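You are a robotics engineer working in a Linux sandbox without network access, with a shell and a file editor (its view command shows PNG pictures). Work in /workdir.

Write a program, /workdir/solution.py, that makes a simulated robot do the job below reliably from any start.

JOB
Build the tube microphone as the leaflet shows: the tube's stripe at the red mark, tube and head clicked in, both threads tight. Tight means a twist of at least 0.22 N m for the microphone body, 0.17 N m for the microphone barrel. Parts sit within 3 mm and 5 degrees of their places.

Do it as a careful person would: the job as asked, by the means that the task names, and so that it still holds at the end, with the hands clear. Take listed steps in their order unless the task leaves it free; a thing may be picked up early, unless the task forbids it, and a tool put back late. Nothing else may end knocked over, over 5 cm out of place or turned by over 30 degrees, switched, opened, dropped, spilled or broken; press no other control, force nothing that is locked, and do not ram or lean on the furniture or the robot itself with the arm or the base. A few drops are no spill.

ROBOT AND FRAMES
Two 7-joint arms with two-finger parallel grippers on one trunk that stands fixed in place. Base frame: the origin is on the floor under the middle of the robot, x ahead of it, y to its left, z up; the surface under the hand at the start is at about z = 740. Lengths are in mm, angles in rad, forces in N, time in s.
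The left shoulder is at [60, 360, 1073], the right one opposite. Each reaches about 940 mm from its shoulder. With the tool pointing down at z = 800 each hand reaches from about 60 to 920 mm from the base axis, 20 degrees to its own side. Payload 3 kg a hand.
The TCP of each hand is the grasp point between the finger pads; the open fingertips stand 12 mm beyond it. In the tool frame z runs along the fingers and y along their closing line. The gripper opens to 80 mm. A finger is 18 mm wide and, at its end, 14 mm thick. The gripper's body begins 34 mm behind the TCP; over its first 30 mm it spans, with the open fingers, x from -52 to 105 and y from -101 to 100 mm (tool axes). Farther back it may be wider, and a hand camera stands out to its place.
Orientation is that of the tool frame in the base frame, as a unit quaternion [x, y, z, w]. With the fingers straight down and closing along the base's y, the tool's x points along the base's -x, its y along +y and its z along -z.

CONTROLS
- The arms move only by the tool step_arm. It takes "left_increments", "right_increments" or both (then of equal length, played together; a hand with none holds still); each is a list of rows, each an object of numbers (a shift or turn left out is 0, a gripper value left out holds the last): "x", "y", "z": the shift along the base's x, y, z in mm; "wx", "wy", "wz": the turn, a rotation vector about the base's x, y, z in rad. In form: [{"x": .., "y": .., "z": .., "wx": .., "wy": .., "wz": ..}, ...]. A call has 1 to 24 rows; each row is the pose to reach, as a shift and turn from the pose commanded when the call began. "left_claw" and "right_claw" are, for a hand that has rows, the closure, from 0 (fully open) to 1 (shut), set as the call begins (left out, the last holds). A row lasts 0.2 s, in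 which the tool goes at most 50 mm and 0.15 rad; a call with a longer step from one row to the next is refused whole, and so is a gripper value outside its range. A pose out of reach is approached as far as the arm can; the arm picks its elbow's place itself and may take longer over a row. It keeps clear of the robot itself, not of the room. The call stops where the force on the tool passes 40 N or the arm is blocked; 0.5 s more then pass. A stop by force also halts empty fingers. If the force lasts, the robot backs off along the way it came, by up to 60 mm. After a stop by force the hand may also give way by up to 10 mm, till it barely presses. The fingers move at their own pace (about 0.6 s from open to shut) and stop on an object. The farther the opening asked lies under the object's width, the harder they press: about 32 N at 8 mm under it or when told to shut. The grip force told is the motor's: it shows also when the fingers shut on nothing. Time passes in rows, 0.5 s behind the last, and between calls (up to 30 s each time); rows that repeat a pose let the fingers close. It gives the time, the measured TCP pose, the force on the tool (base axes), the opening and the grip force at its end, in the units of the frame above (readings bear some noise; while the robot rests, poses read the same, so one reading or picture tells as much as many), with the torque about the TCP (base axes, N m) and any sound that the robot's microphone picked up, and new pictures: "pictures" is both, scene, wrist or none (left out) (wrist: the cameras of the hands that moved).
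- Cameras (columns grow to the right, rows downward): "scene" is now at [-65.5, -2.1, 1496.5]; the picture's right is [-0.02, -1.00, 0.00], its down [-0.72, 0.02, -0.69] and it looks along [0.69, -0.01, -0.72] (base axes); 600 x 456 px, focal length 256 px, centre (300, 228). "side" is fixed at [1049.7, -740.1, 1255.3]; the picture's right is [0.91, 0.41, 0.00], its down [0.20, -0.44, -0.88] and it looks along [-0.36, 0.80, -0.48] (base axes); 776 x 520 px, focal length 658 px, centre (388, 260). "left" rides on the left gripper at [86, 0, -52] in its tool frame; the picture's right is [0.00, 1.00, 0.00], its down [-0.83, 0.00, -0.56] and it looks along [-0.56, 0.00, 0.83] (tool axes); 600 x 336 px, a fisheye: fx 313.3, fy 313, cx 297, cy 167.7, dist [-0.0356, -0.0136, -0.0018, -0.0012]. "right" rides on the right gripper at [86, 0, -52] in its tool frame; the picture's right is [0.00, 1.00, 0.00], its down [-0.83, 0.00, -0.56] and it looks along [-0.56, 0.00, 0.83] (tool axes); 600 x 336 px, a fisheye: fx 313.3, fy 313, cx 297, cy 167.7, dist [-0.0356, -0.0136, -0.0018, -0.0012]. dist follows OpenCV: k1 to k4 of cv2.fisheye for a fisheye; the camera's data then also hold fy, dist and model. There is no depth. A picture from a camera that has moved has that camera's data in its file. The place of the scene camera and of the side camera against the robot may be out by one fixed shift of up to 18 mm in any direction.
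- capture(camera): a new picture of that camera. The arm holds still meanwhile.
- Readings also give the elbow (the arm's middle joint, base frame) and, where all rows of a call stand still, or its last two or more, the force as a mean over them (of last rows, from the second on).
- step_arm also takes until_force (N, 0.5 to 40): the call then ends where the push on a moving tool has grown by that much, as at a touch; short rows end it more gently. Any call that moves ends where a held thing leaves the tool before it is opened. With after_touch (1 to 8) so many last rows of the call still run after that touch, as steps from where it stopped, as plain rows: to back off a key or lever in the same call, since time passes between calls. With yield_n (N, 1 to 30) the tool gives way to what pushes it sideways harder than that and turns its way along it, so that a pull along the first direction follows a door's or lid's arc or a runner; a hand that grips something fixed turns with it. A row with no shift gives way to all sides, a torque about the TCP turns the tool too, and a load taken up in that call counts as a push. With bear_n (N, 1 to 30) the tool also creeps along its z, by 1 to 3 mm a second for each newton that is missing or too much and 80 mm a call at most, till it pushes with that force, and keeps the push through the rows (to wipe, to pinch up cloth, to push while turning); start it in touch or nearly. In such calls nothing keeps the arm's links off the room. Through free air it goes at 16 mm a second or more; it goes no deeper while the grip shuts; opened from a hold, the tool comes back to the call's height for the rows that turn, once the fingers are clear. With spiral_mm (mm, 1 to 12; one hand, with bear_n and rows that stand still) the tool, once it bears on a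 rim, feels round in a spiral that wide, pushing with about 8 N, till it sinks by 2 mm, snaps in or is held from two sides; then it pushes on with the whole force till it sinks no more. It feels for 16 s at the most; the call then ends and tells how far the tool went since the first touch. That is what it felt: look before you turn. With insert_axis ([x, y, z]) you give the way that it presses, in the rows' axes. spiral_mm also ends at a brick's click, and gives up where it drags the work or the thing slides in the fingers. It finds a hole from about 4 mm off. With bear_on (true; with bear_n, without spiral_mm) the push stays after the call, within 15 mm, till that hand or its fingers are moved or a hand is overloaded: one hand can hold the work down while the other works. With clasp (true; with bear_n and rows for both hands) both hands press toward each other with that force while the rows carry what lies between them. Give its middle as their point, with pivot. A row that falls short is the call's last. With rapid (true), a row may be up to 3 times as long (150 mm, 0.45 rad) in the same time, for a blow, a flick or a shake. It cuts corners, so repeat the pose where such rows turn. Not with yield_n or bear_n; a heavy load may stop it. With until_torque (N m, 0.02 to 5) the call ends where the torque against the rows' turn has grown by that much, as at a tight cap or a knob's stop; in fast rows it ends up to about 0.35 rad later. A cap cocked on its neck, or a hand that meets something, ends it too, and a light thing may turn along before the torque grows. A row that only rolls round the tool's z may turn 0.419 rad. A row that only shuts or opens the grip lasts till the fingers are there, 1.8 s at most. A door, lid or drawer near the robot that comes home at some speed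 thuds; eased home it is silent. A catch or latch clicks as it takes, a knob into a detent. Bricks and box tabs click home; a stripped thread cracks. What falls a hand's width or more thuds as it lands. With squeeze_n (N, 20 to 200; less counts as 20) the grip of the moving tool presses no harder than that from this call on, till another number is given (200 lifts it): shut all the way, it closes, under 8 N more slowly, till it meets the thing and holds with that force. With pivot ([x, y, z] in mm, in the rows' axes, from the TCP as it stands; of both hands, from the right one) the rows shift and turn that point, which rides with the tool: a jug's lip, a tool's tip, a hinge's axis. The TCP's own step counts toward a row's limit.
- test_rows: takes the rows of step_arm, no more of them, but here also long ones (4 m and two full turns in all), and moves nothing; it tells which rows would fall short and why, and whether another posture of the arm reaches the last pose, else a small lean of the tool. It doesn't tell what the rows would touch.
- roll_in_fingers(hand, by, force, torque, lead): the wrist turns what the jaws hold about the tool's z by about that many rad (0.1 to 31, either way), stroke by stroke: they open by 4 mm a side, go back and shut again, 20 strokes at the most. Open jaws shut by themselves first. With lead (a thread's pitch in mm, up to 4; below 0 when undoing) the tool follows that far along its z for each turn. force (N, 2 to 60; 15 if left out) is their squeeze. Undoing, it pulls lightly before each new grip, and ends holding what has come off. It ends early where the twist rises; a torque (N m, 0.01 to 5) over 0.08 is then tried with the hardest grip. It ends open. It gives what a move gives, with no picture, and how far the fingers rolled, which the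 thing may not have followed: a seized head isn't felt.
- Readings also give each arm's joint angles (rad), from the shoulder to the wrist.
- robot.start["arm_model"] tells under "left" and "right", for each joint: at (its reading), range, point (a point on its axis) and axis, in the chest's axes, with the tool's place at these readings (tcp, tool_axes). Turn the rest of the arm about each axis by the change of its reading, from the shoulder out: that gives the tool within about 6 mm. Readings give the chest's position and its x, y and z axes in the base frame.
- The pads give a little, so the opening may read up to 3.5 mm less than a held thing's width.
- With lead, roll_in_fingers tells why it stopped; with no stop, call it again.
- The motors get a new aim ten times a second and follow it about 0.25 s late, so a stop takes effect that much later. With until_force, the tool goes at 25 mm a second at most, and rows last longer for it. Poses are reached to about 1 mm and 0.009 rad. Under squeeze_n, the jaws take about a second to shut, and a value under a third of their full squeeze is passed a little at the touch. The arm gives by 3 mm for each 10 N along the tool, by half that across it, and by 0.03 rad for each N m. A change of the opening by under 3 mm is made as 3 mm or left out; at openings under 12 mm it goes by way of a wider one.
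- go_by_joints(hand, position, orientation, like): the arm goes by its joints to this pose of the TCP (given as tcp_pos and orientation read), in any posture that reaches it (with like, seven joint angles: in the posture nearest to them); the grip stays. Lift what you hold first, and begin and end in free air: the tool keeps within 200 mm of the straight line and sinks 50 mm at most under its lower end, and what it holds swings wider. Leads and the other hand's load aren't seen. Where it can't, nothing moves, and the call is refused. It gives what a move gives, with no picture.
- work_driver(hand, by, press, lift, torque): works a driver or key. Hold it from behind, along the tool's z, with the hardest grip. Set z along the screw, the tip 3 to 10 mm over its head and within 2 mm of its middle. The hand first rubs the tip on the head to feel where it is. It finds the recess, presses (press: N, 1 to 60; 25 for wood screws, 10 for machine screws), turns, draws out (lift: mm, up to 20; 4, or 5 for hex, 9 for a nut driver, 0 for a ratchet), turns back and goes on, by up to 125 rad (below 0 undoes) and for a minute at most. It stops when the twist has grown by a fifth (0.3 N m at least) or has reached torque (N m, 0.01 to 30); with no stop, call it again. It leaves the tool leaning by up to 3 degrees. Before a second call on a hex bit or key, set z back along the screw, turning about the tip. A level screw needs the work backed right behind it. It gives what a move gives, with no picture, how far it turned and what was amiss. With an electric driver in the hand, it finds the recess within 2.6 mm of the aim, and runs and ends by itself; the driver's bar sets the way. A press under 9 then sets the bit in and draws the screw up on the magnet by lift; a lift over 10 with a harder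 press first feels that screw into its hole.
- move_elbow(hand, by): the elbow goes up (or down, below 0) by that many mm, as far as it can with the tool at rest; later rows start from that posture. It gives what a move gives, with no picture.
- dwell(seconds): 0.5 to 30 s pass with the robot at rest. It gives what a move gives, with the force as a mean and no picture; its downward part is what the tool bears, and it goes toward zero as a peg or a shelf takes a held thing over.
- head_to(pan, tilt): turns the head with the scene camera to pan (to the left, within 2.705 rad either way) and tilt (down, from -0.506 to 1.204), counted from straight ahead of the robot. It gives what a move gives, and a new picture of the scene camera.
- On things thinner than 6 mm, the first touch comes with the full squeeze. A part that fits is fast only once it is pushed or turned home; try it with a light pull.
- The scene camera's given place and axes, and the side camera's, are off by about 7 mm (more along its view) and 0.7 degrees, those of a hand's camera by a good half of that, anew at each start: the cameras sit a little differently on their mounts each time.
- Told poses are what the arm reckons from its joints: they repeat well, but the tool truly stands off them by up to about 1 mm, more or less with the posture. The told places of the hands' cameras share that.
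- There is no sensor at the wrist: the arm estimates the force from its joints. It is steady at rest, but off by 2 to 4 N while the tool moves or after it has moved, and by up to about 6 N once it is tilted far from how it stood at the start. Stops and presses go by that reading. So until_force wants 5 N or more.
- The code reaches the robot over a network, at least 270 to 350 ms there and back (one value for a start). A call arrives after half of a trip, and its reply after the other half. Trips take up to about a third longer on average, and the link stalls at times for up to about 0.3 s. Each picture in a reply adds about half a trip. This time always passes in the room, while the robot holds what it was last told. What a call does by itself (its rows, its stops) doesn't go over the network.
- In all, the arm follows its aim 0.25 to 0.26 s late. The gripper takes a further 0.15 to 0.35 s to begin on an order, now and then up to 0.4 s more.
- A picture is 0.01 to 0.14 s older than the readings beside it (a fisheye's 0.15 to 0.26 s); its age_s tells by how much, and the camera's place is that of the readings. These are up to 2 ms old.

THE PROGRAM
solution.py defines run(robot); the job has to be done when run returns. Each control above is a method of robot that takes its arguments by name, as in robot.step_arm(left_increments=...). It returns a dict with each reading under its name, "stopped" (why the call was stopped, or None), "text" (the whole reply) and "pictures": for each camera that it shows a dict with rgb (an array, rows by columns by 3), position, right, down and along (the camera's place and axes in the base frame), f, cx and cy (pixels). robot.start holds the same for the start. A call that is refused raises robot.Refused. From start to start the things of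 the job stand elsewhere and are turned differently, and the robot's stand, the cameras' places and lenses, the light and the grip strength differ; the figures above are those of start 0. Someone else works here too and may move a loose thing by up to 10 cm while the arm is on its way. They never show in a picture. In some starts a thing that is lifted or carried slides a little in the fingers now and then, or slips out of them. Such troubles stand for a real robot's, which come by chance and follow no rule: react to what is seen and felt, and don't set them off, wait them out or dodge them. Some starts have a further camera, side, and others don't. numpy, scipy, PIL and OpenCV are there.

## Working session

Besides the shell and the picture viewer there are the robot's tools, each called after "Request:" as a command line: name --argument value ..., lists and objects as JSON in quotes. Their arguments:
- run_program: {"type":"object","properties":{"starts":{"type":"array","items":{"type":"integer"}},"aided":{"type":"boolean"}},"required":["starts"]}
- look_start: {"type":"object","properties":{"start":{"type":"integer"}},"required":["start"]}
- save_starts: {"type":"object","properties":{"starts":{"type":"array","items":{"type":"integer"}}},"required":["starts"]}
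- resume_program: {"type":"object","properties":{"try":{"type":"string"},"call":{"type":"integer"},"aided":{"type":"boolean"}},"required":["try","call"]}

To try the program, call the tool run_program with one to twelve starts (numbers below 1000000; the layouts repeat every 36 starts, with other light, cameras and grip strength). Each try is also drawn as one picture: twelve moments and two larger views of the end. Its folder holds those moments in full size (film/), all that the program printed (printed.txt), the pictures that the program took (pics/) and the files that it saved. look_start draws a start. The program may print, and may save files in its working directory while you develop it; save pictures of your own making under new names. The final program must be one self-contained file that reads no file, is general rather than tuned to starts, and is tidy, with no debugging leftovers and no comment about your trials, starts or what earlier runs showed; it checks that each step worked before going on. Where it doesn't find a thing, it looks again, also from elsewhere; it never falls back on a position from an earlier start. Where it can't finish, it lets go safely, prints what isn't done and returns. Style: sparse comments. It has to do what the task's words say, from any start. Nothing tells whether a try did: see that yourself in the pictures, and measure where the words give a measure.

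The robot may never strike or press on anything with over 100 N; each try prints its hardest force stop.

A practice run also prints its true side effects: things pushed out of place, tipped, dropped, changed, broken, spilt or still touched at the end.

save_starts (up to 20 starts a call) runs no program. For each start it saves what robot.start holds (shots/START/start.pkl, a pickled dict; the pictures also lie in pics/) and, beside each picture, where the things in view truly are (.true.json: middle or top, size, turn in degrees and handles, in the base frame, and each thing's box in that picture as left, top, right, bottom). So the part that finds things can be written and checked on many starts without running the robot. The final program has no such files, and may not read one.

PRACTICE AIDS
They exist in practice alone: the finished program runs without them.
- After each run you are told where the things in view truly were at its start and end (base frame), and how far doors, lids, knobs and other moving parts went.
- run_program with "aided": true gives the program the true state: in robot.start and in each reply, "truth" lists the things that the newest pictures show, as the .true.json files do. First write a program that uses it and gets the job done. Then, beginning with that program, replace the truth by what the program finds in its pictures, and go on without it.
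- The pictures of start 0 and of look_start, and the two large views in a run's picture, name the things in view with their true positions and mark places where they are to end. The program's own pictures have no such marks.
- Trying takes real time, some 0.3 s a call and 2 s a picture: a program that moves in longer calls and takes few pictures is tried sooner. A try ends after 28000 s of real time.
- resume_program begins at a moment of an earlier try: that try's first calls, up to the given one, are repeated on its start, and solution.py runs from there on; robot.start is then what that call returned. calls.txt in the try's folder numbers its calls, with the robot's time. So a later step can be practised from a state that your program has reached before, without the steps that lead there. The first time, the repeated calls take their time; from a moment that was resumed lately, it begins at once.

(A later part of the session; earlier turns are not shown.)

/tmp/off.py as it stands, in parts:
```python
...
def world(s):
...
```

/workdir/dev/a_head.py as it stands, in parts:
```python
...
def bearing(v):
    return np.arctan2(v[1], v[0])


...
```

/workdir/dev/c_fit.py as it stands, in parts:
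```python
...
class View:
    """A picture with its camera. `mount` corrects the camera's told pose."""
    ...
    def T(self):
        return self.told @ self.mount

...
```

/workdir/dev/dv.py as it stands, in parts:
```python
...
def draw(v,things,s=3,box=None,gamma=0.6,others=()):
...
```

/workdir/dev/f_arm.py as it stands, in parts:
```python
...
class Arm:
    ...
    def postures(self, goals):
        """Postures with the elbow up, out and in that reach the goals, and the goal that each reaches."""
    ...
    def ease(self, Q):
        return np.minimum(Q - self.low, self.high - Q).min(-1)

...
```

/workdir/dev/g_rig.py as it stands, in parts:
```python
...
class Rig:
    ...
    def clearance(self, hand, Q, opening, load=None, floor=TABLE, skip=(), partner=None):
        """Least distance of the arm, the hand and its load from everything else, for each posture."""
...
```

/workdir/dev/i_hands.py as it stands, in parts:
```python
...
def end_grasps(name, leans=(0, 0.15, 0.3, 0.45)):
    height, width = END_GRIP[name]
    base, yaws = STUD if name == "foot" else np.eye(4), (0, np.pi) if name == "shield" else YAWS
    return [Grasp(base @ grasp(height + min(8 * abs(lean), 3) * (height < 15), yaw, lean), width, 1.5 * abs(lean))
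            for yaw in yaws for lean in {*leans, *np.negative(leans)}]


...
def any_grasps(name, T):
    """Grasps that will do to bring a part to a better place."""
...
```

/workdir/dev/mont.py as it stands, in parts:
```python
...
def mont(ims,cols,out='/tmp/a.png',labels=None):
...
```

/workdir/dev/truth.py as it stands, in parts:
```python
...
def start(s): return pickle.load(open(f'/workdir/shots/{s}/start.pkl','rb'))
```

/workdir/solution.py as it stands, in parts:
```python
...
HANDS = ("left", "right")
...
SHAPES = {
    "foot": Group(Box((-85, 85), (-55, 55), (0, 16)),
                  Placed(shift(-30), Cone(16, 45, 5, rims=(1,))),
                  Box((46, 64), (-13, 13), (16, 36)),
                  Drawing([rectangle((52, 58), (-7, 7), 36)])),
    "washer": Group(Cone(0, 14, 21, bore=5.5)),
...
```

```bash
cd /workdir; sed -i 's/(0, np.pi) if name == "shield" else YAWS/YAWS[6::12] if name == "shield" else YAWS/' dev/i_hands.py
cat > /tmp/off2.py <<'E'
exec(open('/workdir/dev/off.py').read().split("if __name__")[0])
ims=[]
for s in (21,22):
    j=world(s); st=start(s); T=j.things['tube']
    for c in ('scene','side'):
        if c in st['pictures']: ims.append(draw(View(st['pictures'][c]),[(T,SHAPES['tube']),(j.things['rack'],SHAPES['rack'])],3,150))
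    for k in ('washer','body'): del j.things[k]
    print(s,np.degrees(bearing(T[:,2])),{k:A[:2,3].astype(int).tolist() for k,A in j.things.items()})
    G=[g for g in any_grasps('tube',T) if (T@g.pose)[2,2]<-.6]; res=[]
    for h in HANDS:
        Q,idx=j.arms[h].postures(np.array([T@g.pose for g in G]))
        for q,i in zip(Q,idx):
            if j.arms[h].ease(q)>.06:
                r=j.clearance(h,q,min(G[i].width+8,80),skip=(OTHER[h],'tube'))[0]; res.append((r,h,i,q))
    for r,h,i,q in sorted(res,key=lambda x:-x[0])[:4]:
        print(round(r,1),h,G[i].width,G[i].cost,(T@G[i].pose)[:3,2],{k:round(j.clearance(h,q,min(G[i].width+8,80),floor=0,skip=(OTHER[h],*[m for m in j.things if m!=k]))[0]) for k in j.things if k!='tube'})
mont(ims,4)
E
python3 /tmp/off2.py
```

```text
21 125.04803878730218 {'foot': [763, -55], 'ring': [711, 108], 'leaflet': [396, 93], 'shield': [590, 332], 'rack': [590, 270], 'tube': [554, 169], 'barrel': [514, -251], 'head': [773, 226]}
-4.2 left 71 0.5 [-0.39 -0.28 -0.88] {'foot': 111, 'ring': 111, 'leaflet': -4, 'shield': 8, 'rack': 1, 'barrel': 111, 'head': 111}
-4.2 left 71 0.5 [-0.39 -0.28 -0.88] {'foot': 115, 'ring': 115, 'leaflet': -4, 'shield': 8, 'rack': 1, 'barrel': 115, 'head': 115}
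-5.1 left 27 1.0176380902050415 [-0.41  0.19 -0.89] {'foot': 98, 'ring': 98, 'leaflet': 2, 'shield': 49, 'rack': -5, 'barrel': 98, 'head': 98}
-5.1 left 27 1.0176380902050406 [-0.41  0.19 -0.89] {'foot': 98, 'ring': 98, 'leaflet': 2, 'shield': 49, 'rack': -5, 'barrel': 98, 'head': 98}
22 5.001921551492087 {'foot': [513, 6], 'ring': [480, -236], 'leaflet': [918, 25], 'shield': [710, -282], 'rack': [710, -220], 'tube': [751, -227], 'barrel': [713, 114], 'head': [703, -345]}
-0.1 right 33 0.7676380902050431 [-0.32 -0.28 -0.9 ] {'foot': 76, 'ring': 76, 'leaflet': 16, 'shield': 6, 'rack': 10, 'barrel': 76, 'head': 76}
-0.1 right 33 0.7676380902050431 [-0.32 -0.28 -0.9 ] {'foot': 82, 'ring': 82, 'leaflet': 16, 'shield': 11, 'rack': 10, 'barrel': 82, 'head': 82}
-0.1 right 33 0.7676380902050431 [-0.32 -0.28 -0.9 ] {'foot': 88, 'ring': 88, 'leaflet': 16, 'shield': 16, 'rack': 10, 'barrel': 88, 'head': 88}
-0.1 right 33 0.7676380902050431 [-0.32 -0.28 -0.9 ] {'foot': 90, 'ring': 90, 'leaflet': 16, 'shield': 16, 'rack': 10, 'barrel': 90, 'head': 90}
```

View /tmp/a.png

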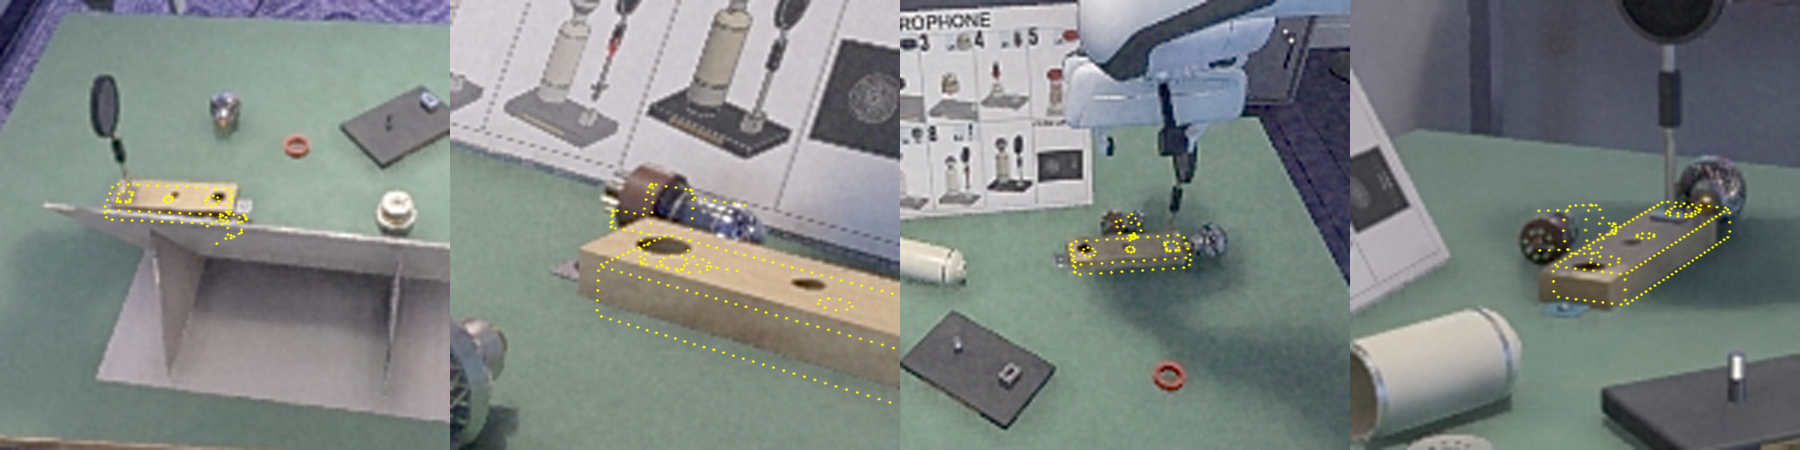

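```bash
cd /workdir; ls -la dev; wc -l dev/*.py; cat dev/build.sh
```

```text
total 124
drwxr-xr-x 2 agent agent 4096 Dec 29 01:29 .
drwxr-xr-x 7 agent agent 4096 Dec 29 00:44 ..
-rw-r--r-- 1 agent agent 1499 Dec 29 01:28 a_head.py
-rw-r--r-- 1 agent agent 5615 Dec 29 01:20 b_solids.py
-rw-r--r-- 1 agent agent 1977 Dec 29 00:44 base0.py
-rwxr-xr-x 1 agent agent   89 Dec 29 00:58 build.sh
-rw-r--r-- 1 agent agent 6569 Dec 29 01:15 c_fit.py
-rw-r--r-- 1 agent agent 3584 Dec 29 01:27 d_parts.py
-rw-r--r-- 1 agent agent 4228 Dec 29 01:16 dv.py
-rw-r--r-- 1 agent agent 7744 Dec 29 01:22 e_find.py
-rw-r--r-- 1 agent agent 5810 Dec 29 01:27 f_arm.py
-rw-r--r-- 1 agent agent 9684 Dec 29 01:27 g_rig.py
-rw-r--r-- 1 agent agent 2730 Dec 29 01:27 h_scout.py
-rw-r--r-- 1 agent agent 1912 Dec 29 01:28 headings.pkl
-rw-r--r-- 1 agent agent 8614 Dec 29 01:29 i_hands.py
-rw-r--r-- 1 agent agent 1264 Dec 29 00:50 kin0.py
-rw-r--r-- 1 agent agent 2558 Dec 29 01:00 main_close.py
-rw-r--r-- 1 agent agent  858 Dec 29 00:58 main_survey.py
-rw-r--r-- 1 agent agent  660 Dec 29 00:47 mont.py
-rw-r--r-- 1 agent agent 1793 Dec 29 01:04 mounts.pkl
-rw-r--r-- 1 agent agent 1399 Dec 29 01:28 off.py
-rw-r--r-- 1 agent agent  278 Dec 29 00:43 truth.py
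   77 dev/a_head.py
  162 dev/b_solids.py
   41 dev/base0.py
  149 dev/c_fit.py
   60 dev/d_parts.py
   75 dev/dv.py
  144 dev/e_find.py
  118 dev/f_arm.py
  189 dev/g_rig.py
   60 dev/h_scout.py
  169 dev/i_hands.py
   24 dev/kin0.py
   44 dev/main_close.py
   17 dev/main_survey.py
   15 dev/mont.py
   26 dev/off.py
    8 dev/truth.py
 1378 total
#!/bin/bash
# usage: build.sh main.py
cd /workdir; cat dev/[a-y]_*.py "$@" > solution.py
```

```bash
cd /workdir/dev; cat a_head.py b_solids.py
```

```text
"""Builds the tube microphone. Lengths are in mm, angles in rad, poses are 4x4 matrices."""
from collections import namedtuple

import cv2
import numpy as np
from scipy.spatial.transform import Rotation

TABLE = 740.0
HANDS = ("left", "right")
OTHER = {"left": "right", "right": "left"}
X, Y, Z = np.eye(3)


class Trouble(Exception):
    """A step did not work."""


# ---------------------------------------------------------------- geometry

def unit(v):
    return v / np.linalg.norm(v, axis=-1, keepdims=True)


def turn(vector):
    return Rotation.from_rotvec(np.array(vector, float)).as_matrix()


def rotvec(matrix):
    return Rotation.from_matrix(matrix).as_rotvec()


def pose(place=(0, 0, 0), axes=np.eye(3)):
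    T = np.eye(4)
    T[:3, :3], T[:3, 3] = axes, place
    return T


def shift(x=0.0, y=0.0, z=0.0):
    return pose((x, y, z))


def spin(axis, angle):
    return pose(axes=turn(axis * angle))


def inv(T):
    return np.linalg.inv(T)


def put(T, points):
    return np.asarray(points, float) @ T[:3, :3].T + T[:3, 3]


def moved(T, by):
    return shift(*by) @ T


def bearing(v):
    return np.arctan2(v[1], v[0])


def wrap(angle):
    return (angle + np.pi) % (2 * np.pi) - np.pi


def between(a, b):
    return np.arccos(np.clip(np.dot(unit(a), unit(b)), -1, 1))


def gap(A, B):
    return np.linalg.norm(A[:3, 3] - B[:3, 3])


def line(a, b, step):
    count = max(2, int(np.ceil(np.linalg.norm(np.subtract(b, a)) / step)) + 1)
    return np.linspace(a, b, count)


# ---------------------------------------------------------------- solids
# Each gives its distance to points, and its outline from an eye as points with tangents.

def join(pieces):
    pieces = list(pieces) or [(np.zeros((0, 3)), np.zeros((0, 3)))]
    return tuple(np.concatenate(column) for column in zip(*pieces))


def circle(radius, height, step):
    a = np.linspace(0, 2 * np.pi, max(8, int(2 * np.pi * radius / step)), endpoint=False)
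    c, s = np.cos(a), np.sin(a)
    return np.c_[radius * c, radius * s, np.full(len(a), height)], np.c_[-s, c, 0 * a]


def stroke(a, b, step):
    ends = line(a, b, step)
    points = (ends[1:] + ends[:-1]) / 2
    return points, np.tile(unit(ends[-1] - ends[0]), (len(points), 1))


class Cone:
    def __init__(self, low, high, radius, top=None, bore=0.0, rims=(0, 1), clear=False):
        self.low, self.high, self.bore, self.rims, self.clear = low, high, bore, rims, clear
        self.radii = (radius, radius if top is None else top)

    def distance(self, p):
        r, z = np.hypot(p[..., 0], p[..., 1]), p[..., 2]
        side = r - np.interp(z, (self.low, self.high), self.radii)
        if self.bore:
            side = np.maximum(side, self.bore - r)
        ends = np.maximum(self.low - z, z - self.high)
        return np.minimum(np.maximum(side, ends), 0) + np.hypot(np.maximum(side, 0), np.maximum(ends, 0))

    def outline(self, eye, step):
        heights = (self.low, self.high)
        pieces = [circle(r, heights[i], step) for i in self.rims for r in (self.radii[i], self.bore) if r]
        slope = (self.radii[1] - self.radii[0]) / (self.high - self.low)
        cosine = (self.radii[0] + slope * (eye[2] - self.low)) / max(np.hypot(*eye[:2]), 1e-6)
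        if abs(cosine) < 1:
            for a in bearing(eye) + np.arccos(cosine) * np.array([-1, 1]):
                ends = [(r * np.cos(a), r * np.sin(a), z) for r, z in zip(self.radii, heights)]
                pieces.append(stroke(*ends, step))
        return join(pieces)


class Ball:
    clear = False

    def __init__(self, height, radius):
        self.centre, self.radius = Z * height, radius

    def distance(self, p):
        return np.linalg.norm(p - self.centre, axis=-1) - self.radius

    def outline(self, eye, step):
        ray = eye - self.centre
        back = self.radius ** 2 / np.linalg.norm(ray)
        across = unit(np.cross(ray, (0.31, 0.77, 0.56)))
        axes = np.c_[across, np.cross(unit(ray), across), unit(ray)]
        points, tangents = circle(np.sqrt(max(self.radius ** 2 - back ** 2, 1)), back, step)
        return points @ axes.T + self.centre, tangents @ axes.T


class Dome(Ball):
    def outline(self, eye, step):
        points, tangents = super().outline(eye, step)
        upper = points[:, 2] > self.centre[2]
        return points[upper], tangents[upper]


class Box:
    clear = False

    def __init__(self, xs, ys, zs):
        self.ends = np.array([xs, ys, zs], float)

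    def distance(self, p):
        out = np.maximum(self.ends[:, 0] - p, p - self.ends[:, 1])
        return np.minimum(out.max(-1), 0) + np.linalg.norm(np.maximum(out, 0), axis=-1)

    def outline(self, eye, step):
        corner = lambda k: [self.ends[i, k >> i & 1] for i in range(3)]
        return join(stroke(corner(k), corner(k | 1 << i), step)
                    for k in range(8) for i in range(3) if not k >> i & 1)


class Placed:
    """A solid at a pose."""

    def __init__(self, T, solid):
        self.T, self.back, self.solid, self.clear = T, inv(T), solid, solid.clear

    def distance(self, p):
        return self.solid.distance(put(self.back, p))

    def outline(self, eye, step):
        points, tangents = self.solid.outline(put(self.back, eye), step)
        return put(self.T, points), tangents @ self.T[:3, :3].T


class Plain(Placed):
    """A solid at a pose that shows no edges to rely on."""

    def outline(self, eye, step):
        return join([])


class Drawing:
    """Lines and circles on a face."""
    clear = True

    def __init__(self, lines=(), circles=()):
        self.lines, self.circles = lines, circles

    def distance(self, p):
        return np.full(p.shape[:-1], np.inf)

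    def outline(self, eye, step):
        pieces = [stroke(a, b, step) for corners in self.lines for a, b in zip(corners, corners[1:])]
        for x, y, z, radius in self.circles:
            points, tangents = circle(radius, z, step)
            pieces.append((points + (x, y, 0), tangents))
        return join(pieces)


class Group:
    clear = False

    def __init__(self, *solids):
        self.solids = solids

    def distance(self, p):
        return np.min([s.distance(p) for s in self.solids], axis=0)

    def hides(self, p):
        return sum((s.distance(p) < -0.15 for s in self.solids if not s.clear), np.zeros(p.shape[:-1], bool))

    def outline(self, eye, step):
        return join(s.outline(eye, step) for s in self.solids)


def painted(colour, solid):
    solid.colour = colour
    return solid


def rectangle(xs, ys, z):
    return [(xs[i], ys[j], z) for i, j in ((0, 0), (1, 0), (1, 1), (0, 1), (0, 0))]


def seen(points, eye, things):
    """Which points no thing, given as (pose, shape), hides from the eye."""
    rays = eye - points
    reach = np.r_[np.geomspace(0.4, 8, 9), np.arange(11, 130, 3.5)]
    reach = np.minimum(reach, np.linalg.norm(rays, axis=1, keepdims=True) - 20)
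    probes = points[:, None] + unit(rays)[:, None] * reach[..., None]
    free = np.ones(len(points), bool)
    for T, shape in things:
        free[free] = ~shape.hides(put(inv(T), probes[free])).any(1)
    return free
```

```bash
cd /workdir/dev; cat c_fit.py d_parts.py
```

```text
# ---------------------------------------------------------------- pictures

class View:
    """A picture with its camera. `mount` corrects the camera's told pose."""

    def __init__(self, picture, mount=np.eye(4)):
        self.picture, self.mount = picture, mount
        u, _, vt = np.linalg.svd(np.c_[picture["right"], picture["down"], picture["along"]])
        self.told = pose(picture["position"], u @ vt)
        self.size = picture["rgb"].shape[1::-1]
        self.logs = cv2.GaussianBlur(np.log(picture["rgb"].astype(np.float32) + 12), (0, 0), 0.7)
        self.blockers = []

    @property
    def T(self):
        return self.told @ self.mount

    @property
    def eye(self):
        return self.T[:3, 3]

    def pixels(self, c):
        p = self.picture
        r = np.hypot(c[..., 0], c[..., 1]) + 1e-9
        a = np.minimum(np.arctan2(r, c[..., 2]), 1.4)
        k = p.get("dist", ())
        scale = (np.tan(a) if p.get("model") != "fisheye" else
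                 a * (1 + a ** 2 * np.polyval(k[::-1], a ** 2))) / r
        return np.stack([p["f"] * scale * c[..., 0] + p["cx"],
                         p.get("fy", p["f"]) * scale * c[..., 1] + p["cy"]], -1)

    def project(self, points):
        return self.pixels(put(inv(self.T), points))

    def within(self, uv, margin=3):
        centre = np.array(self.size) / 2
        return (abs(uv - centre) < centre - margin).all(-1) & (np.linalg.norm(uv - centre, axis=-1) < 310 - margin)


def sample(image, uv):
    shape = uv.shape[:-1]
    flat = uv.reshape(-1, 2).astype(np.float32)
    grid = np.resize(flat, (len(flat) // 1024 + 1, 1024, 2))
    values = cv2.remap(image, grid, None, cv2.INTER_LINEAR)
    return values.reshape(grid.size // 2, -1)[:len(flat)].reshape(shape + image.shape[2:])


def contrast(change):
    """Strength of a step in log colour, with hue weighted over brightness."""
    grey = change.mean(-1, keepdims=True)
    return np.sqrt(grey[..., 0] ** 2 + 3 * ((change - grey) ** 2).sum(-1))


def visible_outline(view, shape, T, others=()):
    """Points of the shape's outline in its own frame, and their normals in the picture."""
    step = max(1.2, 3.5 * gap(view.T, T) / view.picture["f"])
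    points, tangents = shape.outline(put(inv(T), view.eye), step)
    world = put(T, points)
    uv = view.project(world)
    along = view.project(put(T, points + 0.1 * tangents)) - uv
    keep = view.within(uv, 6)
    keep[keep] = seen(world[keep], view.eye, [(T, shape), *others, *view.blockers])
    return points[keep], unit(along[keep] + 1e-12) @ [[0, 1], [-1, 0]]


def nearest_edges(view, uv, normals, reach):
    """Pixels of the best edge along each normal, with weights."""
    offsets = np.arange(-reach - 1, reach + 1.01, 0.5)
    across = uv[:, None] + normals[:, None] * offsets[:, None]
    sideways = (normals @ [[0, -1], [1, 0]])[:, None]
    profile = sum(sample(view.logs, across + k * sideways) for k in (-1.5, 0, 1.5)) / 3
    strength = contrast(profile[:, 2:] - profile[:, :-2])
    left, mid, right = strength[:, :-2], strength[:, 1:-1], strength[:, 2:]
    offsets = offsets[2:-2]
    merit = np.sqrt(mid) * (mid >= left) * (mid > right) * np.exp(-(offsets / reach) ** 2)
    pick = np.arange(len(uv)), merit.argmax(1)
    bend = np.minimum(left[pick] + right[pick] - 2 * mid[pick], -1e-6)
    offset = offsets[pick[1]] + np.clip((left[pick] - right[pick]) / bend / 4, -0.25, 0.25)
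    weight = np.clip((mid[pick] - 0.02) / 0.06, 0, 1) * (merit[pick] > 0)
    return uv + normals * offset[:, None], weight


def nudge(d):
    return pose(d[:3], turn(d[3:]))


def edge_terms(view, shape, T, frame, reach, others):
    """Edge misfits, their weights, and their slopes by a nudge of the thing (in `frame`) and of the camera."""
    points, normals = visible_outline(view, shape, T, others)
    if len(points) == 0:
        return np.zeros(0), np.zeros(0), np.zeros((0, 6)), np.zeros((0, 6))
    world = put(T, points)
    c = put(inv(view.T), world)
    uv = view.pixels(c)
    found, weight = nearest_edges(view, uv, normals, reach)
    misfit = ((found - uv) * normals).sum(1)
    slope = np.stack([((view.pixels(c + 0.01 * e) - uv) * normals).sum(1) / 0.01 for e in (X, Y, Z)], 1)
    local = slope @ view.T[:3, :3].T @ frame[:3, :3]
    weight = weight / (1 + (misfit / (0.3 * reach)) ** 2) ** 2
    return misfit, weight, np.c_[local, np.cross(put(inv(frame), world), local)], -np.c_[slope, np.cross(c, slope)]


def fit(shape, T, views, freedom, axes=np.eye(3), others=(), reaches=(7, 7, 5, 4, 3, 2, 2)):
    """Fits a pose to the edges. `freedom` gives the spread of three shifts and three turns in `axes`.

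    Returns the pose and the share of the outline that lies on edges.
    """
    spread, total = np.array(freedom, float), np.zeros(6)
    share = 0.0
    for reach in reaches:
        frame = pose(T[:3, 3], axes)
        misfit, weight, slopes, _ = join(edge_terms(v, shape, T, frame, reach, others) for v in views)
        if len(misfit) < 12:
            return T, 0.0
        J = slopes * spread
        trust = weight / (0.7 * reach) ** 2
        d = np.linalg.solve(J.T * trust @ J + np.eye(6), J.T @ (trust * misfit) - total)
        total += d
        T = frame @ nudge(d * spread) @ inv(frame) @ T
        share = np.mean((abs(misfit) < 1) * (weight > 0.1))
    return T, share


def calibrate(sightings, reaches=(8, 8, 6, 4, 3, 2, 2, 2)):
    """Fits one camera's mount together with things given as [shape, pose, freedom, views]."""
    views = [v for *_, group in sightings for v in group]
    spread = np.concatenate([[4, 4, 4, 0.008, 0.008, 0.008]] + [s[2] for s in sightings])
    total = np.zeros(len(spread))
    for reach in reaches:
        H, g = np.eye(len(spread)), -total
        for k, (shape, T, _, group) in enumerate(sightings):
            misfit, weight, own, camera = join(edge_terms(v, shape, T, shift(*T[:3, 3]), reach, ()) for v in group)
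            J = np.zeros((len(misfit), len(spread)))
            J[:, :6], J[:, 6 * k + 6:6 * k + 12] = camera, own
            J *= spread
            trust = weight / (0.7 * reach) ** 2
            H, g = H + J.T * trust @ J, g + J.T @ (trust * misfit)
        d = np.linalg.solve(H, g)
        total = total + d
        steps = (d * spread).reshape(-1, 6)
        mount = views[0].mount @ nudge(steps[0])
        for view in views:
            view.mount = mount
        for sighting, step in zip(sightings, steps[1:]):
            frame = shift(*sighting[1][:3, 3])
            sighting[1] = frame @ nudge(step) @ inv(frame) @ sighting[1]
    return mount



# ---------------------------------------------------------------- the parts
# Each has z along its axis as built.

STUD, SLOT = shift(-30, 0, 16), shift(52.3, 0, 38)
BOARD = shift(y=-96) @ spin(X, -np.pi / 6)
PIN_HOLES = [(8.75 * np.cos(a), 8.75 * np.sin(a), 48, 1.5) for a in (np.arange(8) + 0.5) * np.pi / 4]
SHAPES = {
    "foot": Group(painted("black", Box((-85, 85), (-55, 55), (0, 16))),
                  painted("steel", Placed(STUD, Cone(0, 28, 5, rims=(1,)))),
                  painted("steel", Placed(SLOT, Box((-9, 9), (-13, 13), (-22, 0)))),
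                  Placed(SLOT, Drawing([rectangle((-3, 3), (-7.2, 7.2), 0)]))),
    "washer": Group(painted("black", Cone(0, 14, 21.5)), Drawing(circles=[(0, 0, 14, 5.5)])),
    "body": Group(Cone(0, 26, 26), painted("brass", Cone(26, 32, 22.5, rims=(0,))), painted("white", Cone(32, 48, 20)),
                  Drawing([rectangle((11.4, 20), (-1.4, 1.4), 48)], PIN_HOLES)),
    "tube": Group(Cone(-14, 0, 3.6, rims=(0,)), painted("brown", Cone(0, 16, 16.4)),
                  Cone(16, 44, 13.4, rims=(), clear=True), painted("steel", Plain(np.eye(4), Cone(16, 46, 10))),
                  Plain(np.eye(4), Ball(44, 14)), Dome(46, 10.9)),
    "ring": Group(painted("red", Cone(0, 12, 19.5, bore=13.5))),
    "barrel": Group(Cone(0, 4, 26.2, bore=22.5), painted("white", Cone(4, 82, 26.2, rims=(1,))),
                    Cone(82, 86, 26.2, rims=(1,)), painted("white", Cone(86, 94.5, 26.2, 23.5, rims=())),
                    Cone(94.5, 99, 23.5, 13, rims=()), Cone(99, 104, 12.1), Drawing(circles=[(0, 0, 104, 6.3)])),
    "head": Group(painted("steel", Ball(0, 24.6)), Cone(-5.2, 5.2, 25), painted("steel", Cone(-36.4, -21, 11.6)),
                  painted("brass", Cone(-46.4, -36.4, 5.9, rims=(0,)))),
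    "shield": Group(painted("black", Placed(shift(z=180) @ spin(Y, np.pi / 2),
                                            Group(Cone(-5.2, 5.2, 39.7, bore=35), Cone(-1, 1, 35, rims=())))),
                    painted("black", Box((-6, 6), (-6, 6), (92, 125))), Cone(20, 140, 3.2, rims=()),
                    painted("steel", Box((-9, 9), (-9, 9), (18, 20))), Box((-2, 2), (-6, 6), (0, 18))),
    "rack": Group(painted("wood", Box((-85, 85), (-25, 25), (0, 20))),
                  painted("steel", Box((-71, -53), (-9, 9), (20, 22))),
                  Drawing(circles=[(0, 0, 20, 6), (62, 0, 20, 9.5)])),
    "leaflet": Group(painted("white", Placed(BOARD, Box((-210, 210), (0, 4), (0, 304)))),
                     Plain(shift(y=97) @ spin(X, 0.155), Box((-210, 210), (-8, 0), (0, 266)))),
}
EXTENT = {"foot": 105, "washer": 26, "body": 56, "tube": 62, "ring": 24, "barrel": 110, "head": 52, "shield": 225,
          "rack": 92, "leaflet": 340}
ROUND = ("washer", "body", "tube", "ring", "barrel", "head")
SLACK = {"leaflet": 10, "shield": 12}


def lying(height, degrees):
    return shift(z=height) @ spin(Y, np.radians(degrees))


UPRIGHT = np.eye(4)
RESTS = {"leaflet": [UPRIGHT], "rack": [UPRIGHT], "foot": [UPRIGHT], "ring": [UPRIGHT], "barrel": [lying(26, 90), UPRIGHT],
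         "body": [UPRIGHT, lying(26, 90)], "tube": [lying(18, 96)], "head": [lying(25, tilt) for tilt in (66, 90, 125, 160)],
         "washer": [UPRIGHT], "shield": [lying(6, 90)]}


def bulk(name):
    """Small balls that line a part."""
    span = np.arange(-220, 221, 10)
    points = np.stack(np.meshgrid(span, span, span + 5), -1).reshape(-1, 3)
    points = points[abs(SHAPES[name].distance(points) + 3) < 5]
    return np.c_[points, np.full(len(points), 5)]


BULK = {name: bulk(name) for name in (*ROUND, "foot", "shield")}
```

```bash
cd /workdir/dev; cat e_find.py f_arm.py
```

```text
# ---------------------------------------------------------------- finding things by their colours

# Middle and spread of brightness, redness and blueness, as logarithms against the lit mat.
COLOURS = {
    "mat": ((-0.2, 0.0, 0.02), (0.6, 0.07, 0.08)),
    "black": ((-0.7, 0.22, 0.06), (0.45, 0.08, 0.09)),
    "steel": ((-0.1, 0.2, 0.14), (0.75, 0.11, 0.12)),
    "white": ((0.35, 0.24, 0.2), (0.45, 0.09, 0.13)),
    "brass": ((-0.2, 0.33, -0.25), (0.6, 0.14, 0.2)),
    "brown": ((-0.5, 0.47, -0.02), (0.5, 0.15, 0.1)),
    "red": ((-0.4, 1.0, -0.02), (0.7, 0.33, 0.2)),
    "wood": ((0.1, 0.38, -0.07), (0.45, 0.09, 0.09)),
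}
TONES = np.array([[1 / 3, 1, 0.073], [1 / 3, -1, -0.927], [1 / 3, 0, 1.073]], np.float32)
CELL = 4.0


def mat_colour(views):
    logs = np.concatenate([view.logs.reshape(-1, 3) for view in views])
    green = logs @ (-1, 2, -1)
    return np.median(logs[green > np.percentile(green, 70)], axis=0)


def likeness(view, colour):
    middle, spread = np.array(COLOURS[colour], np.float32)
    misfit = ((((view.logs - view.cast) @ TONES - middle) / spread) ** 2).sum(-1)
    return 1 / (1 + (misfit / 2.2) ** 2)


def uncovered(view, things):
    """A picture that is 1 where neither the things nor the hand are seen."""
    mask = view.within(np.indices(view.size).T).astype(np.float32).copy()
    for T, shape in [*things, *view.blockers]:
        for solid in shape.solids:
            points = put(inv(view.T) @ T, solid.outline(put(inv(T), view.eye), 6)[0])
            points = points[points[:, 2] > 5]
            if len(points) > 2:
                cv2.fillConvexPoly(mask, cv2.convexHull(view.pixels(points).round().astype(np.int32)), 0)
    return mask


def stencil(name, rest):
    """Points by colour on the top of a resting thing, and on the mat around it."""
    step = EXTENT[name] / 22
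    span = np.arange(-26, 27) * step
    ys = span[span < -20] if name == "leaflet" else span  # the leaflet hides what is behind it
    grid = np.stack(np.meshgrid(span, ys, np.arange(rest[2, 3] + EXTENT[name], 0, -step / 2), indexing="ij"), -1)
    distances = np.array([solid.distance(put(inv(rest), grid)) for solid in SHAPES[name].solids])
    inside = distances.min(0) < step / 4
    covered = inside.any(2).astype(np.uint8)
    i, j = np.nonzero(covered)
    k = inside.argmax(2)[i, j]
    colours = np.array([getattr(solid, "colour", "") for solid in SHAPES[name].solids])[distances[:, i, j, k].argmin(0)]
    marks = {colour: grid[i, j, k][colours == colour] for colour in sorted(set(colours) - {""})}
    away = cv2.distanceTransform(1 - covered, cv2.DIST_L2, 5) * step
    marks["mat"] = grid[:, :, -1][abs(away - 6 - step) <= step / 2]
    random = np.random.default_rng(0)
    return {colour: random.permutation(points)[:40] for colour, points in marks.items()}


class Search:
    """Looks for one thing in some views, leaving out what the others cover."""

    def __init__(self, name, views, others):
        self.name, self.views, self.others = name, views, others
        self.masks, self.pictures = [uncovered(view, others) for view in views], {}

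    def presence(self, colour, points):
        if colour not in self.pictures:
            self.pictures[colour] = [np.dstack([likeness(view, colour) * mask, mask])
                                     for view, mask in zip(self.views, self.masks)]
        total = sum(sample(picture, view.project(points)) for view, picture in zip(self.views, self.pictures[colour]))
        return (total[..., 0] + (0.12 if colour == "mat" else 0.01)) / (total[..., 1] + 0.2)

    def match(self, T):
        """How well the colours agree with the thing resting at this pose."""
        base = shift(*T[:2, 3], TABLE)
        marks = stencil(self.name, inv(base) @ T)
        return np.prod([self.presence(c, put(base, points)).mean() for c, points in marks.items()]) ** (1 / len(marks))

    def guesses(self, rest, low, high):
        margin = int(1.25 * EXTENT[self.name] / CELL) + 1
        xs, ys = (np.arange(a - margin * CELL, b + margin * CELL, CELL) for a, b in zip(low, high))
        ground = np.stack(np.meshgrid(xs, ys, [TABLE], indexing="ij"), -1)[:, :, 0]
        nx, ny, storey = len(xs) - 2 * margin, len(ys) - 2 * margin, max(6, EXTENT[self.name] / 14)
        headings = np.linspace(0, 2 * np.pi, 1 if self.name in ROUND and rest[2, 2] > 0.99 else 48, endpoint=False)
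        marks, scores = stencil(self.name, rest), np.ones((len(headings), nx, ny), np.float32)
        for colour, points in marks.items():
            levels = np.round(points[:, 2] / storey)
            layers = {level: self.presence(colour, ground + level * storey * Z) for level in set(levels)}
            for score, heading in zip(scores, headings):
                cells = np.round(put(spin(Z, heading), points)[:, :2] / CELL).astype(int).clip(-margin, margin) + margin
                score *= sum(layers[level][i:i + nx, j:j + ny] for (i, j), level in zip(cells, levels)) / len(points)
        for _ in range(4):
            k, i, j = np.unravel_index(scores.argmax(), scores.shape)
            place = shift(xs[i + margin], ys[j + margin], TABLE)
            yield scores[k, i, j] ** (1 / len(marks)), place @ spin(Z, headings[k]) @ rest
            scores[abs(wrap(headings - headings[k])) < 0.7, max(i - 7, 0):i + 8, max(j - 7, 0):j + 8] = 0

    def settle(self, T):
        """The pose near T that fits the edges, and its quality."""
        rise, tilt = (0.01, 1e-4) if T[2, 2] > 0.99 else (1, 0.25 if self.name == "head" else 0.01)
        T, share = fit(SHAPES[self.name], T, self.views, (8, 8, rise, 1e-4, tilt, 0.15), turn(Z * bearing(T[:, 2])),
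                       self.others, (8, 6, 5, 4, 3, 2, 2))
        return T, self.match(T) * np.sqrt(share)

    def best(self, low=(280, -680), high=(1020, 680)):
        guesses = sorted((guess for rest in RESTS[self.name] for guess in self.guesses(rest, low, high)),
                         key=lambda guess: -guess[0])
        return max((self.settle(T) for score, T in guesses[:6] if score > 0.75 * guesses[0][0]),
                   key=lambda result: result[1])


# ---------------------------------------------------------------- the cameras' mounts

def pads(opening):
    corners = np.array([(9, 2, 9), (9, 9.4, 9.1), (9, 9.5, -5.2), (-9, 8.9, -5.7), (-9, 0.5, -5.7), (-9, 0.5, 0.8)])
    corners[:, 1] += opening / 2
    return Group(Drawing([corners, corners * (1, -1, 1)]))


def rough_mount(views):
    """The shift of a hand's camera that lays the outline of the dark finger pads on the pictures."""
    points, tangents = pads(views[0].opening).outline(None, 1.5)
    shifts = np.stack(np.meshgrid(*[np.arange(-12, 12.1, 0.75)] * 3), -1).reshape(-1, 1, 3)
    ahead, along = (views[0].pixels(put(inv(CAMERA), p)) for p in (points, points + 0.1 * tangents))
    inward = unit(along - ahead) @ [[0, 1], [-1, 0]] * np.sign(points[:, 1:2])
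    uv = views[0].pixels(put(inv(CAMERA), points) - shifts)
    grey = np.mean([view.logs.mean(-1) for view in views], axis=0)
    steps = sample(grey, uv - 2 * inward) - sample(grey, uv + 2 * inward)
    return pose(shifts[np.clip(steps, -0.3, 0.6).mean(1).argmax(), 0])


def find_mount(views, things=()):
    """Sets the mount of a hand's camera from its open pads, and from upright things given as (pose, shape)."""
    bare = [View(view.picture, rough_mount(views) if not things else view.mount) for view in views[:2]]
    sightings = [[pads(view.opening), view.tool, [0.01] * 3 + [1e-4] * 3, [same]] for view, same in zip(views, bare)]
    sightings += [[shape, T, (5, 5, 0.01, 1e-4, 1e-4, 0.1), views] for T, shape in things]
    mount = calibrate(sightings, (5, 4, 3, 2, 2))
    for view in views:
        view.mount = mount
    return mount

# ---------------------------------------------------------------- the arms

LINKS = np.array([(0, 0, 0), (0, 0, 0), (0, 0, 316), (82.5, 0, 0), (-82.5, 0, 384), (0, 0, 0), (-88, 0, 107)])
CAMERA = pose((86.3, 0, -51.3), turn(Y * -0.597) @ turn(Z * np.pi / 2))
DOWN = spin(Y, np.pi)
STRETCH = 0.55  # the elbow is straight a little under this angle

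# Balls (link, x, y, z, radius) that cover the right arm with room to spare; the left one is its mirror image.
ARM_BALLS = np.array([
    (2, 0, 0, -150, 80), (2, 30, 0, -50, 85), (3, 0, 35, 0, 78), (3, 0, -35, 0, 78), (3, -82, 0, 85, 78),
    (4, 0, 0, -230, 74), (4, 0, 45, -170, 68), (4, 0, 80, -115, 55), (4, 0, 80, -60, 58), (4, 0, 75, 0, 68),
    (5, 0, 0, 0, 64), (5, -44, 0, 0, 60), (5, -88, 0, -45, 56), (5, -88, 0, 0, 56), (5, -88, 0, 45, 55),
    (6, 0, 0, -28, 54), (6, 0, 62, -26, 40), (6, 0, -62, -26, 40)])


def lattice(xs, ys, zs, radius):
    return np.array([(x, y, z, radius) for x in xs for y in ys for z in zs], float)


PALM_BALLS = np.vstack([
    lattice((-20, 0, 20), np.linspace(-94, 94, 11), (-42,), 9),
    lattice((-14, 14), np.linspace(-86, 86, 7), (-64, -88), 19),
    lattice((-47,), (-13, 13), (-41, -67), 6),
    lattice((80, 96), (-9, 9), (-52, -72), 10), lattice((55,), (0,), (-80,), 12)])
OUTER_BALLS = np.vstack([lattice((0,), np.linspace(-80, 80, 5), (-66,), 32), [(88, 0, -64, 24), (-32, 0, -56, 22)]])
FINGER = np.vstack([lattice((-6, 6), (3, 11), (9, -3), 3), lattice((-4, 4), (14,), (-15,), 7),
                    lattice((-4, 4), (19,), (-27,), 8)])


def hand_balls(opening):
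    finger = FINGER + (0, opening / 2, 0, 0)
    return np.vstack([PALM_BALLS, finger, finger * (1, -1, 1, 1)])


def hand_solid(opening):
    half = opening / 2
    fingers = [Box((-11, 11), sorted((s * (half - 1), s * (half + thick))), zs)
               for s in (-1, 1) for thick, zs in ((16, (-12, 14)), (28, (-36, -10)))]
    return Group(Box((-30, 30), (-102, 102), (-100, -34)), *fingers)


class Arm:
    """Kinematics, for many postures at once."""

    def __init__(self, name, start):
        model = start["arm_model"][name]
        self.name, self.side = name, 1 if name == "left" else -1
        self.shoulder = np.add(start["chest position"], model["point"][0])
        self.low, self.high = np.array(model["range"]).T
        self.low[3] = STRETCH
        self.axes = np.array([-self.side * Z, Y] * 3 + [-self.side * Z])

    def frames(self, Q):
        """The frames of the seven links and of the tool."""
        Q = np.reshape(Q, (-1, 7))
        steps = np.tile(np.eye(4), (len(Q), 8, 1, 1))
        steps[:, :7, :3, :3] = turn((Q[..., None] * self.axes).reshape(-1, 3)).reshape(-1, 7, 3, 3)
        steps[:, :, :3, 3] = np.vstack([self.shoulder, LINKS[1:], 100 * Z])
        for k in range(1, 8):
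            steps[:, k] = steps[:, k - 1] @ steps[:, k]
        return steps

    def tool(self, q):
        return self.frames(q)[0, 7]

    def solve(self, goals, Q, rounds):
        """Moves the postures to the goals by least joint motion, as the robot does. Also tells which got there."""
        Q = np.array(Q, float).reshape(-1, 7)
        goals = np.broadcast_to(goals, (len(Q), 4, 4))
        todo = np.arange(len(Q))
        for _ in range(rounds + 1):
            F = self.frames(Q[todo])
            tip = F[:, 7, :3, 3]
            error = np.c_[(goals[todo, :3, 3] - tip) / 300, rotvec(goals[todo, :3, :3] @ F[:, 7, :3, :3].mT)]
            off = np.linalg.norm(error, axis=1) > 1e-3
            todo, F, tip, error = todo[off], F[off], tip[off], error[off]
            if not len(todo):
                break
            axes = np.einsum("nkij,kj->nki", F[:, :7, :3, :3], self.axes)
            JT = np.concatenate([np.cross(axes, tip[:, None] - F[:, :7, :3, 3]) / 300, axes], 2)
            step = (JT @ np.linalg.solve(JT.mT @ JT + 3e-4 * np.eye(6), error[..., None]))[..., 0]
            Q[todo] += step / np.maximum(1, abs(step).max(1, keepdims=True) / 0.5)
            Q[:, :6] = np.clip(Q[:, :6], self.low[:6], self.high[:6])
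        reached = np.ones(len(Q), bool)
        reached[todo] = False
        return Q, reached

    def postures(self, goals):
        """Postures with the elbow up, out and in that reach the goals, and the goal that each reaches."""
        swings = np.array([0.0, 0.6, 1.1, -0.5])
        offset = goals[:, :3, 3] - 207 * goals[:, :3, 2] - self.shoulder
        near = np.flatnonzero(np.linalg.norm(offset, axis=1) < 810)
        index, swing = np.repeat(near, len(swings)), np.tile(swings, len(near))
        if not len(index):
            return np.zeros((0, 7)), index
        Q = np.tile([0, 0.4, 0, 2.0, 0, 0.9, 0], (len(index), 1))
        Q[:, 0] = -self.side * bearing(offset[index].T) - 0.75 * swing
        Q[:, 1:6] += np.c_[0.6 * swing ** 2, swing, 0 * swing, -swing, 0.3 * swing ** 2]
        twist = self.frames(Q)[:, 7, :3, :3].mT @ goals[index, :3, :3]
        Q[:, 6] = -self.side * np.arctan2(twist[:, 1, 0] - twist[:, 0, 1], twist[:, 0, 0] + twist[:, 1, 1])
        Q, reached = self.solve(goals[index], Q, 20)
        middle = (self.low[6] + self.high[6]) / 2
        Q[:, 6] = middle + wrap(Q[:, 6] - middle)
        return Q[reached], index[reached]

    def ease(self, Q):
        return np.minimum(Q - self.low, self.high - Q).min(-1)

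    def balls(self, Q, in_hand):
        """Centres and radii of the arm's balls, followed by the ones given in the tool frame."""
        F = self.frames(Q)
        link = F[:, ARM_BALLS[:, 0].astype(int)]
        local = ARM_BALLS[:, 1:4] * (1, -self.side, 1)
        arm = np.einsum("nkij,kj->nki", link[..., :3, :3], local) + link[..., :3, 3]
        hand = in_hand[:, :3] @ F[:, 7, :3, :3].mT + F[:, 7, None, :3, 3]
        return np.concatenate([arm, hand], 1), np.r_[ARM_BALLS[:, 4], in_hand[:, 3]]
```

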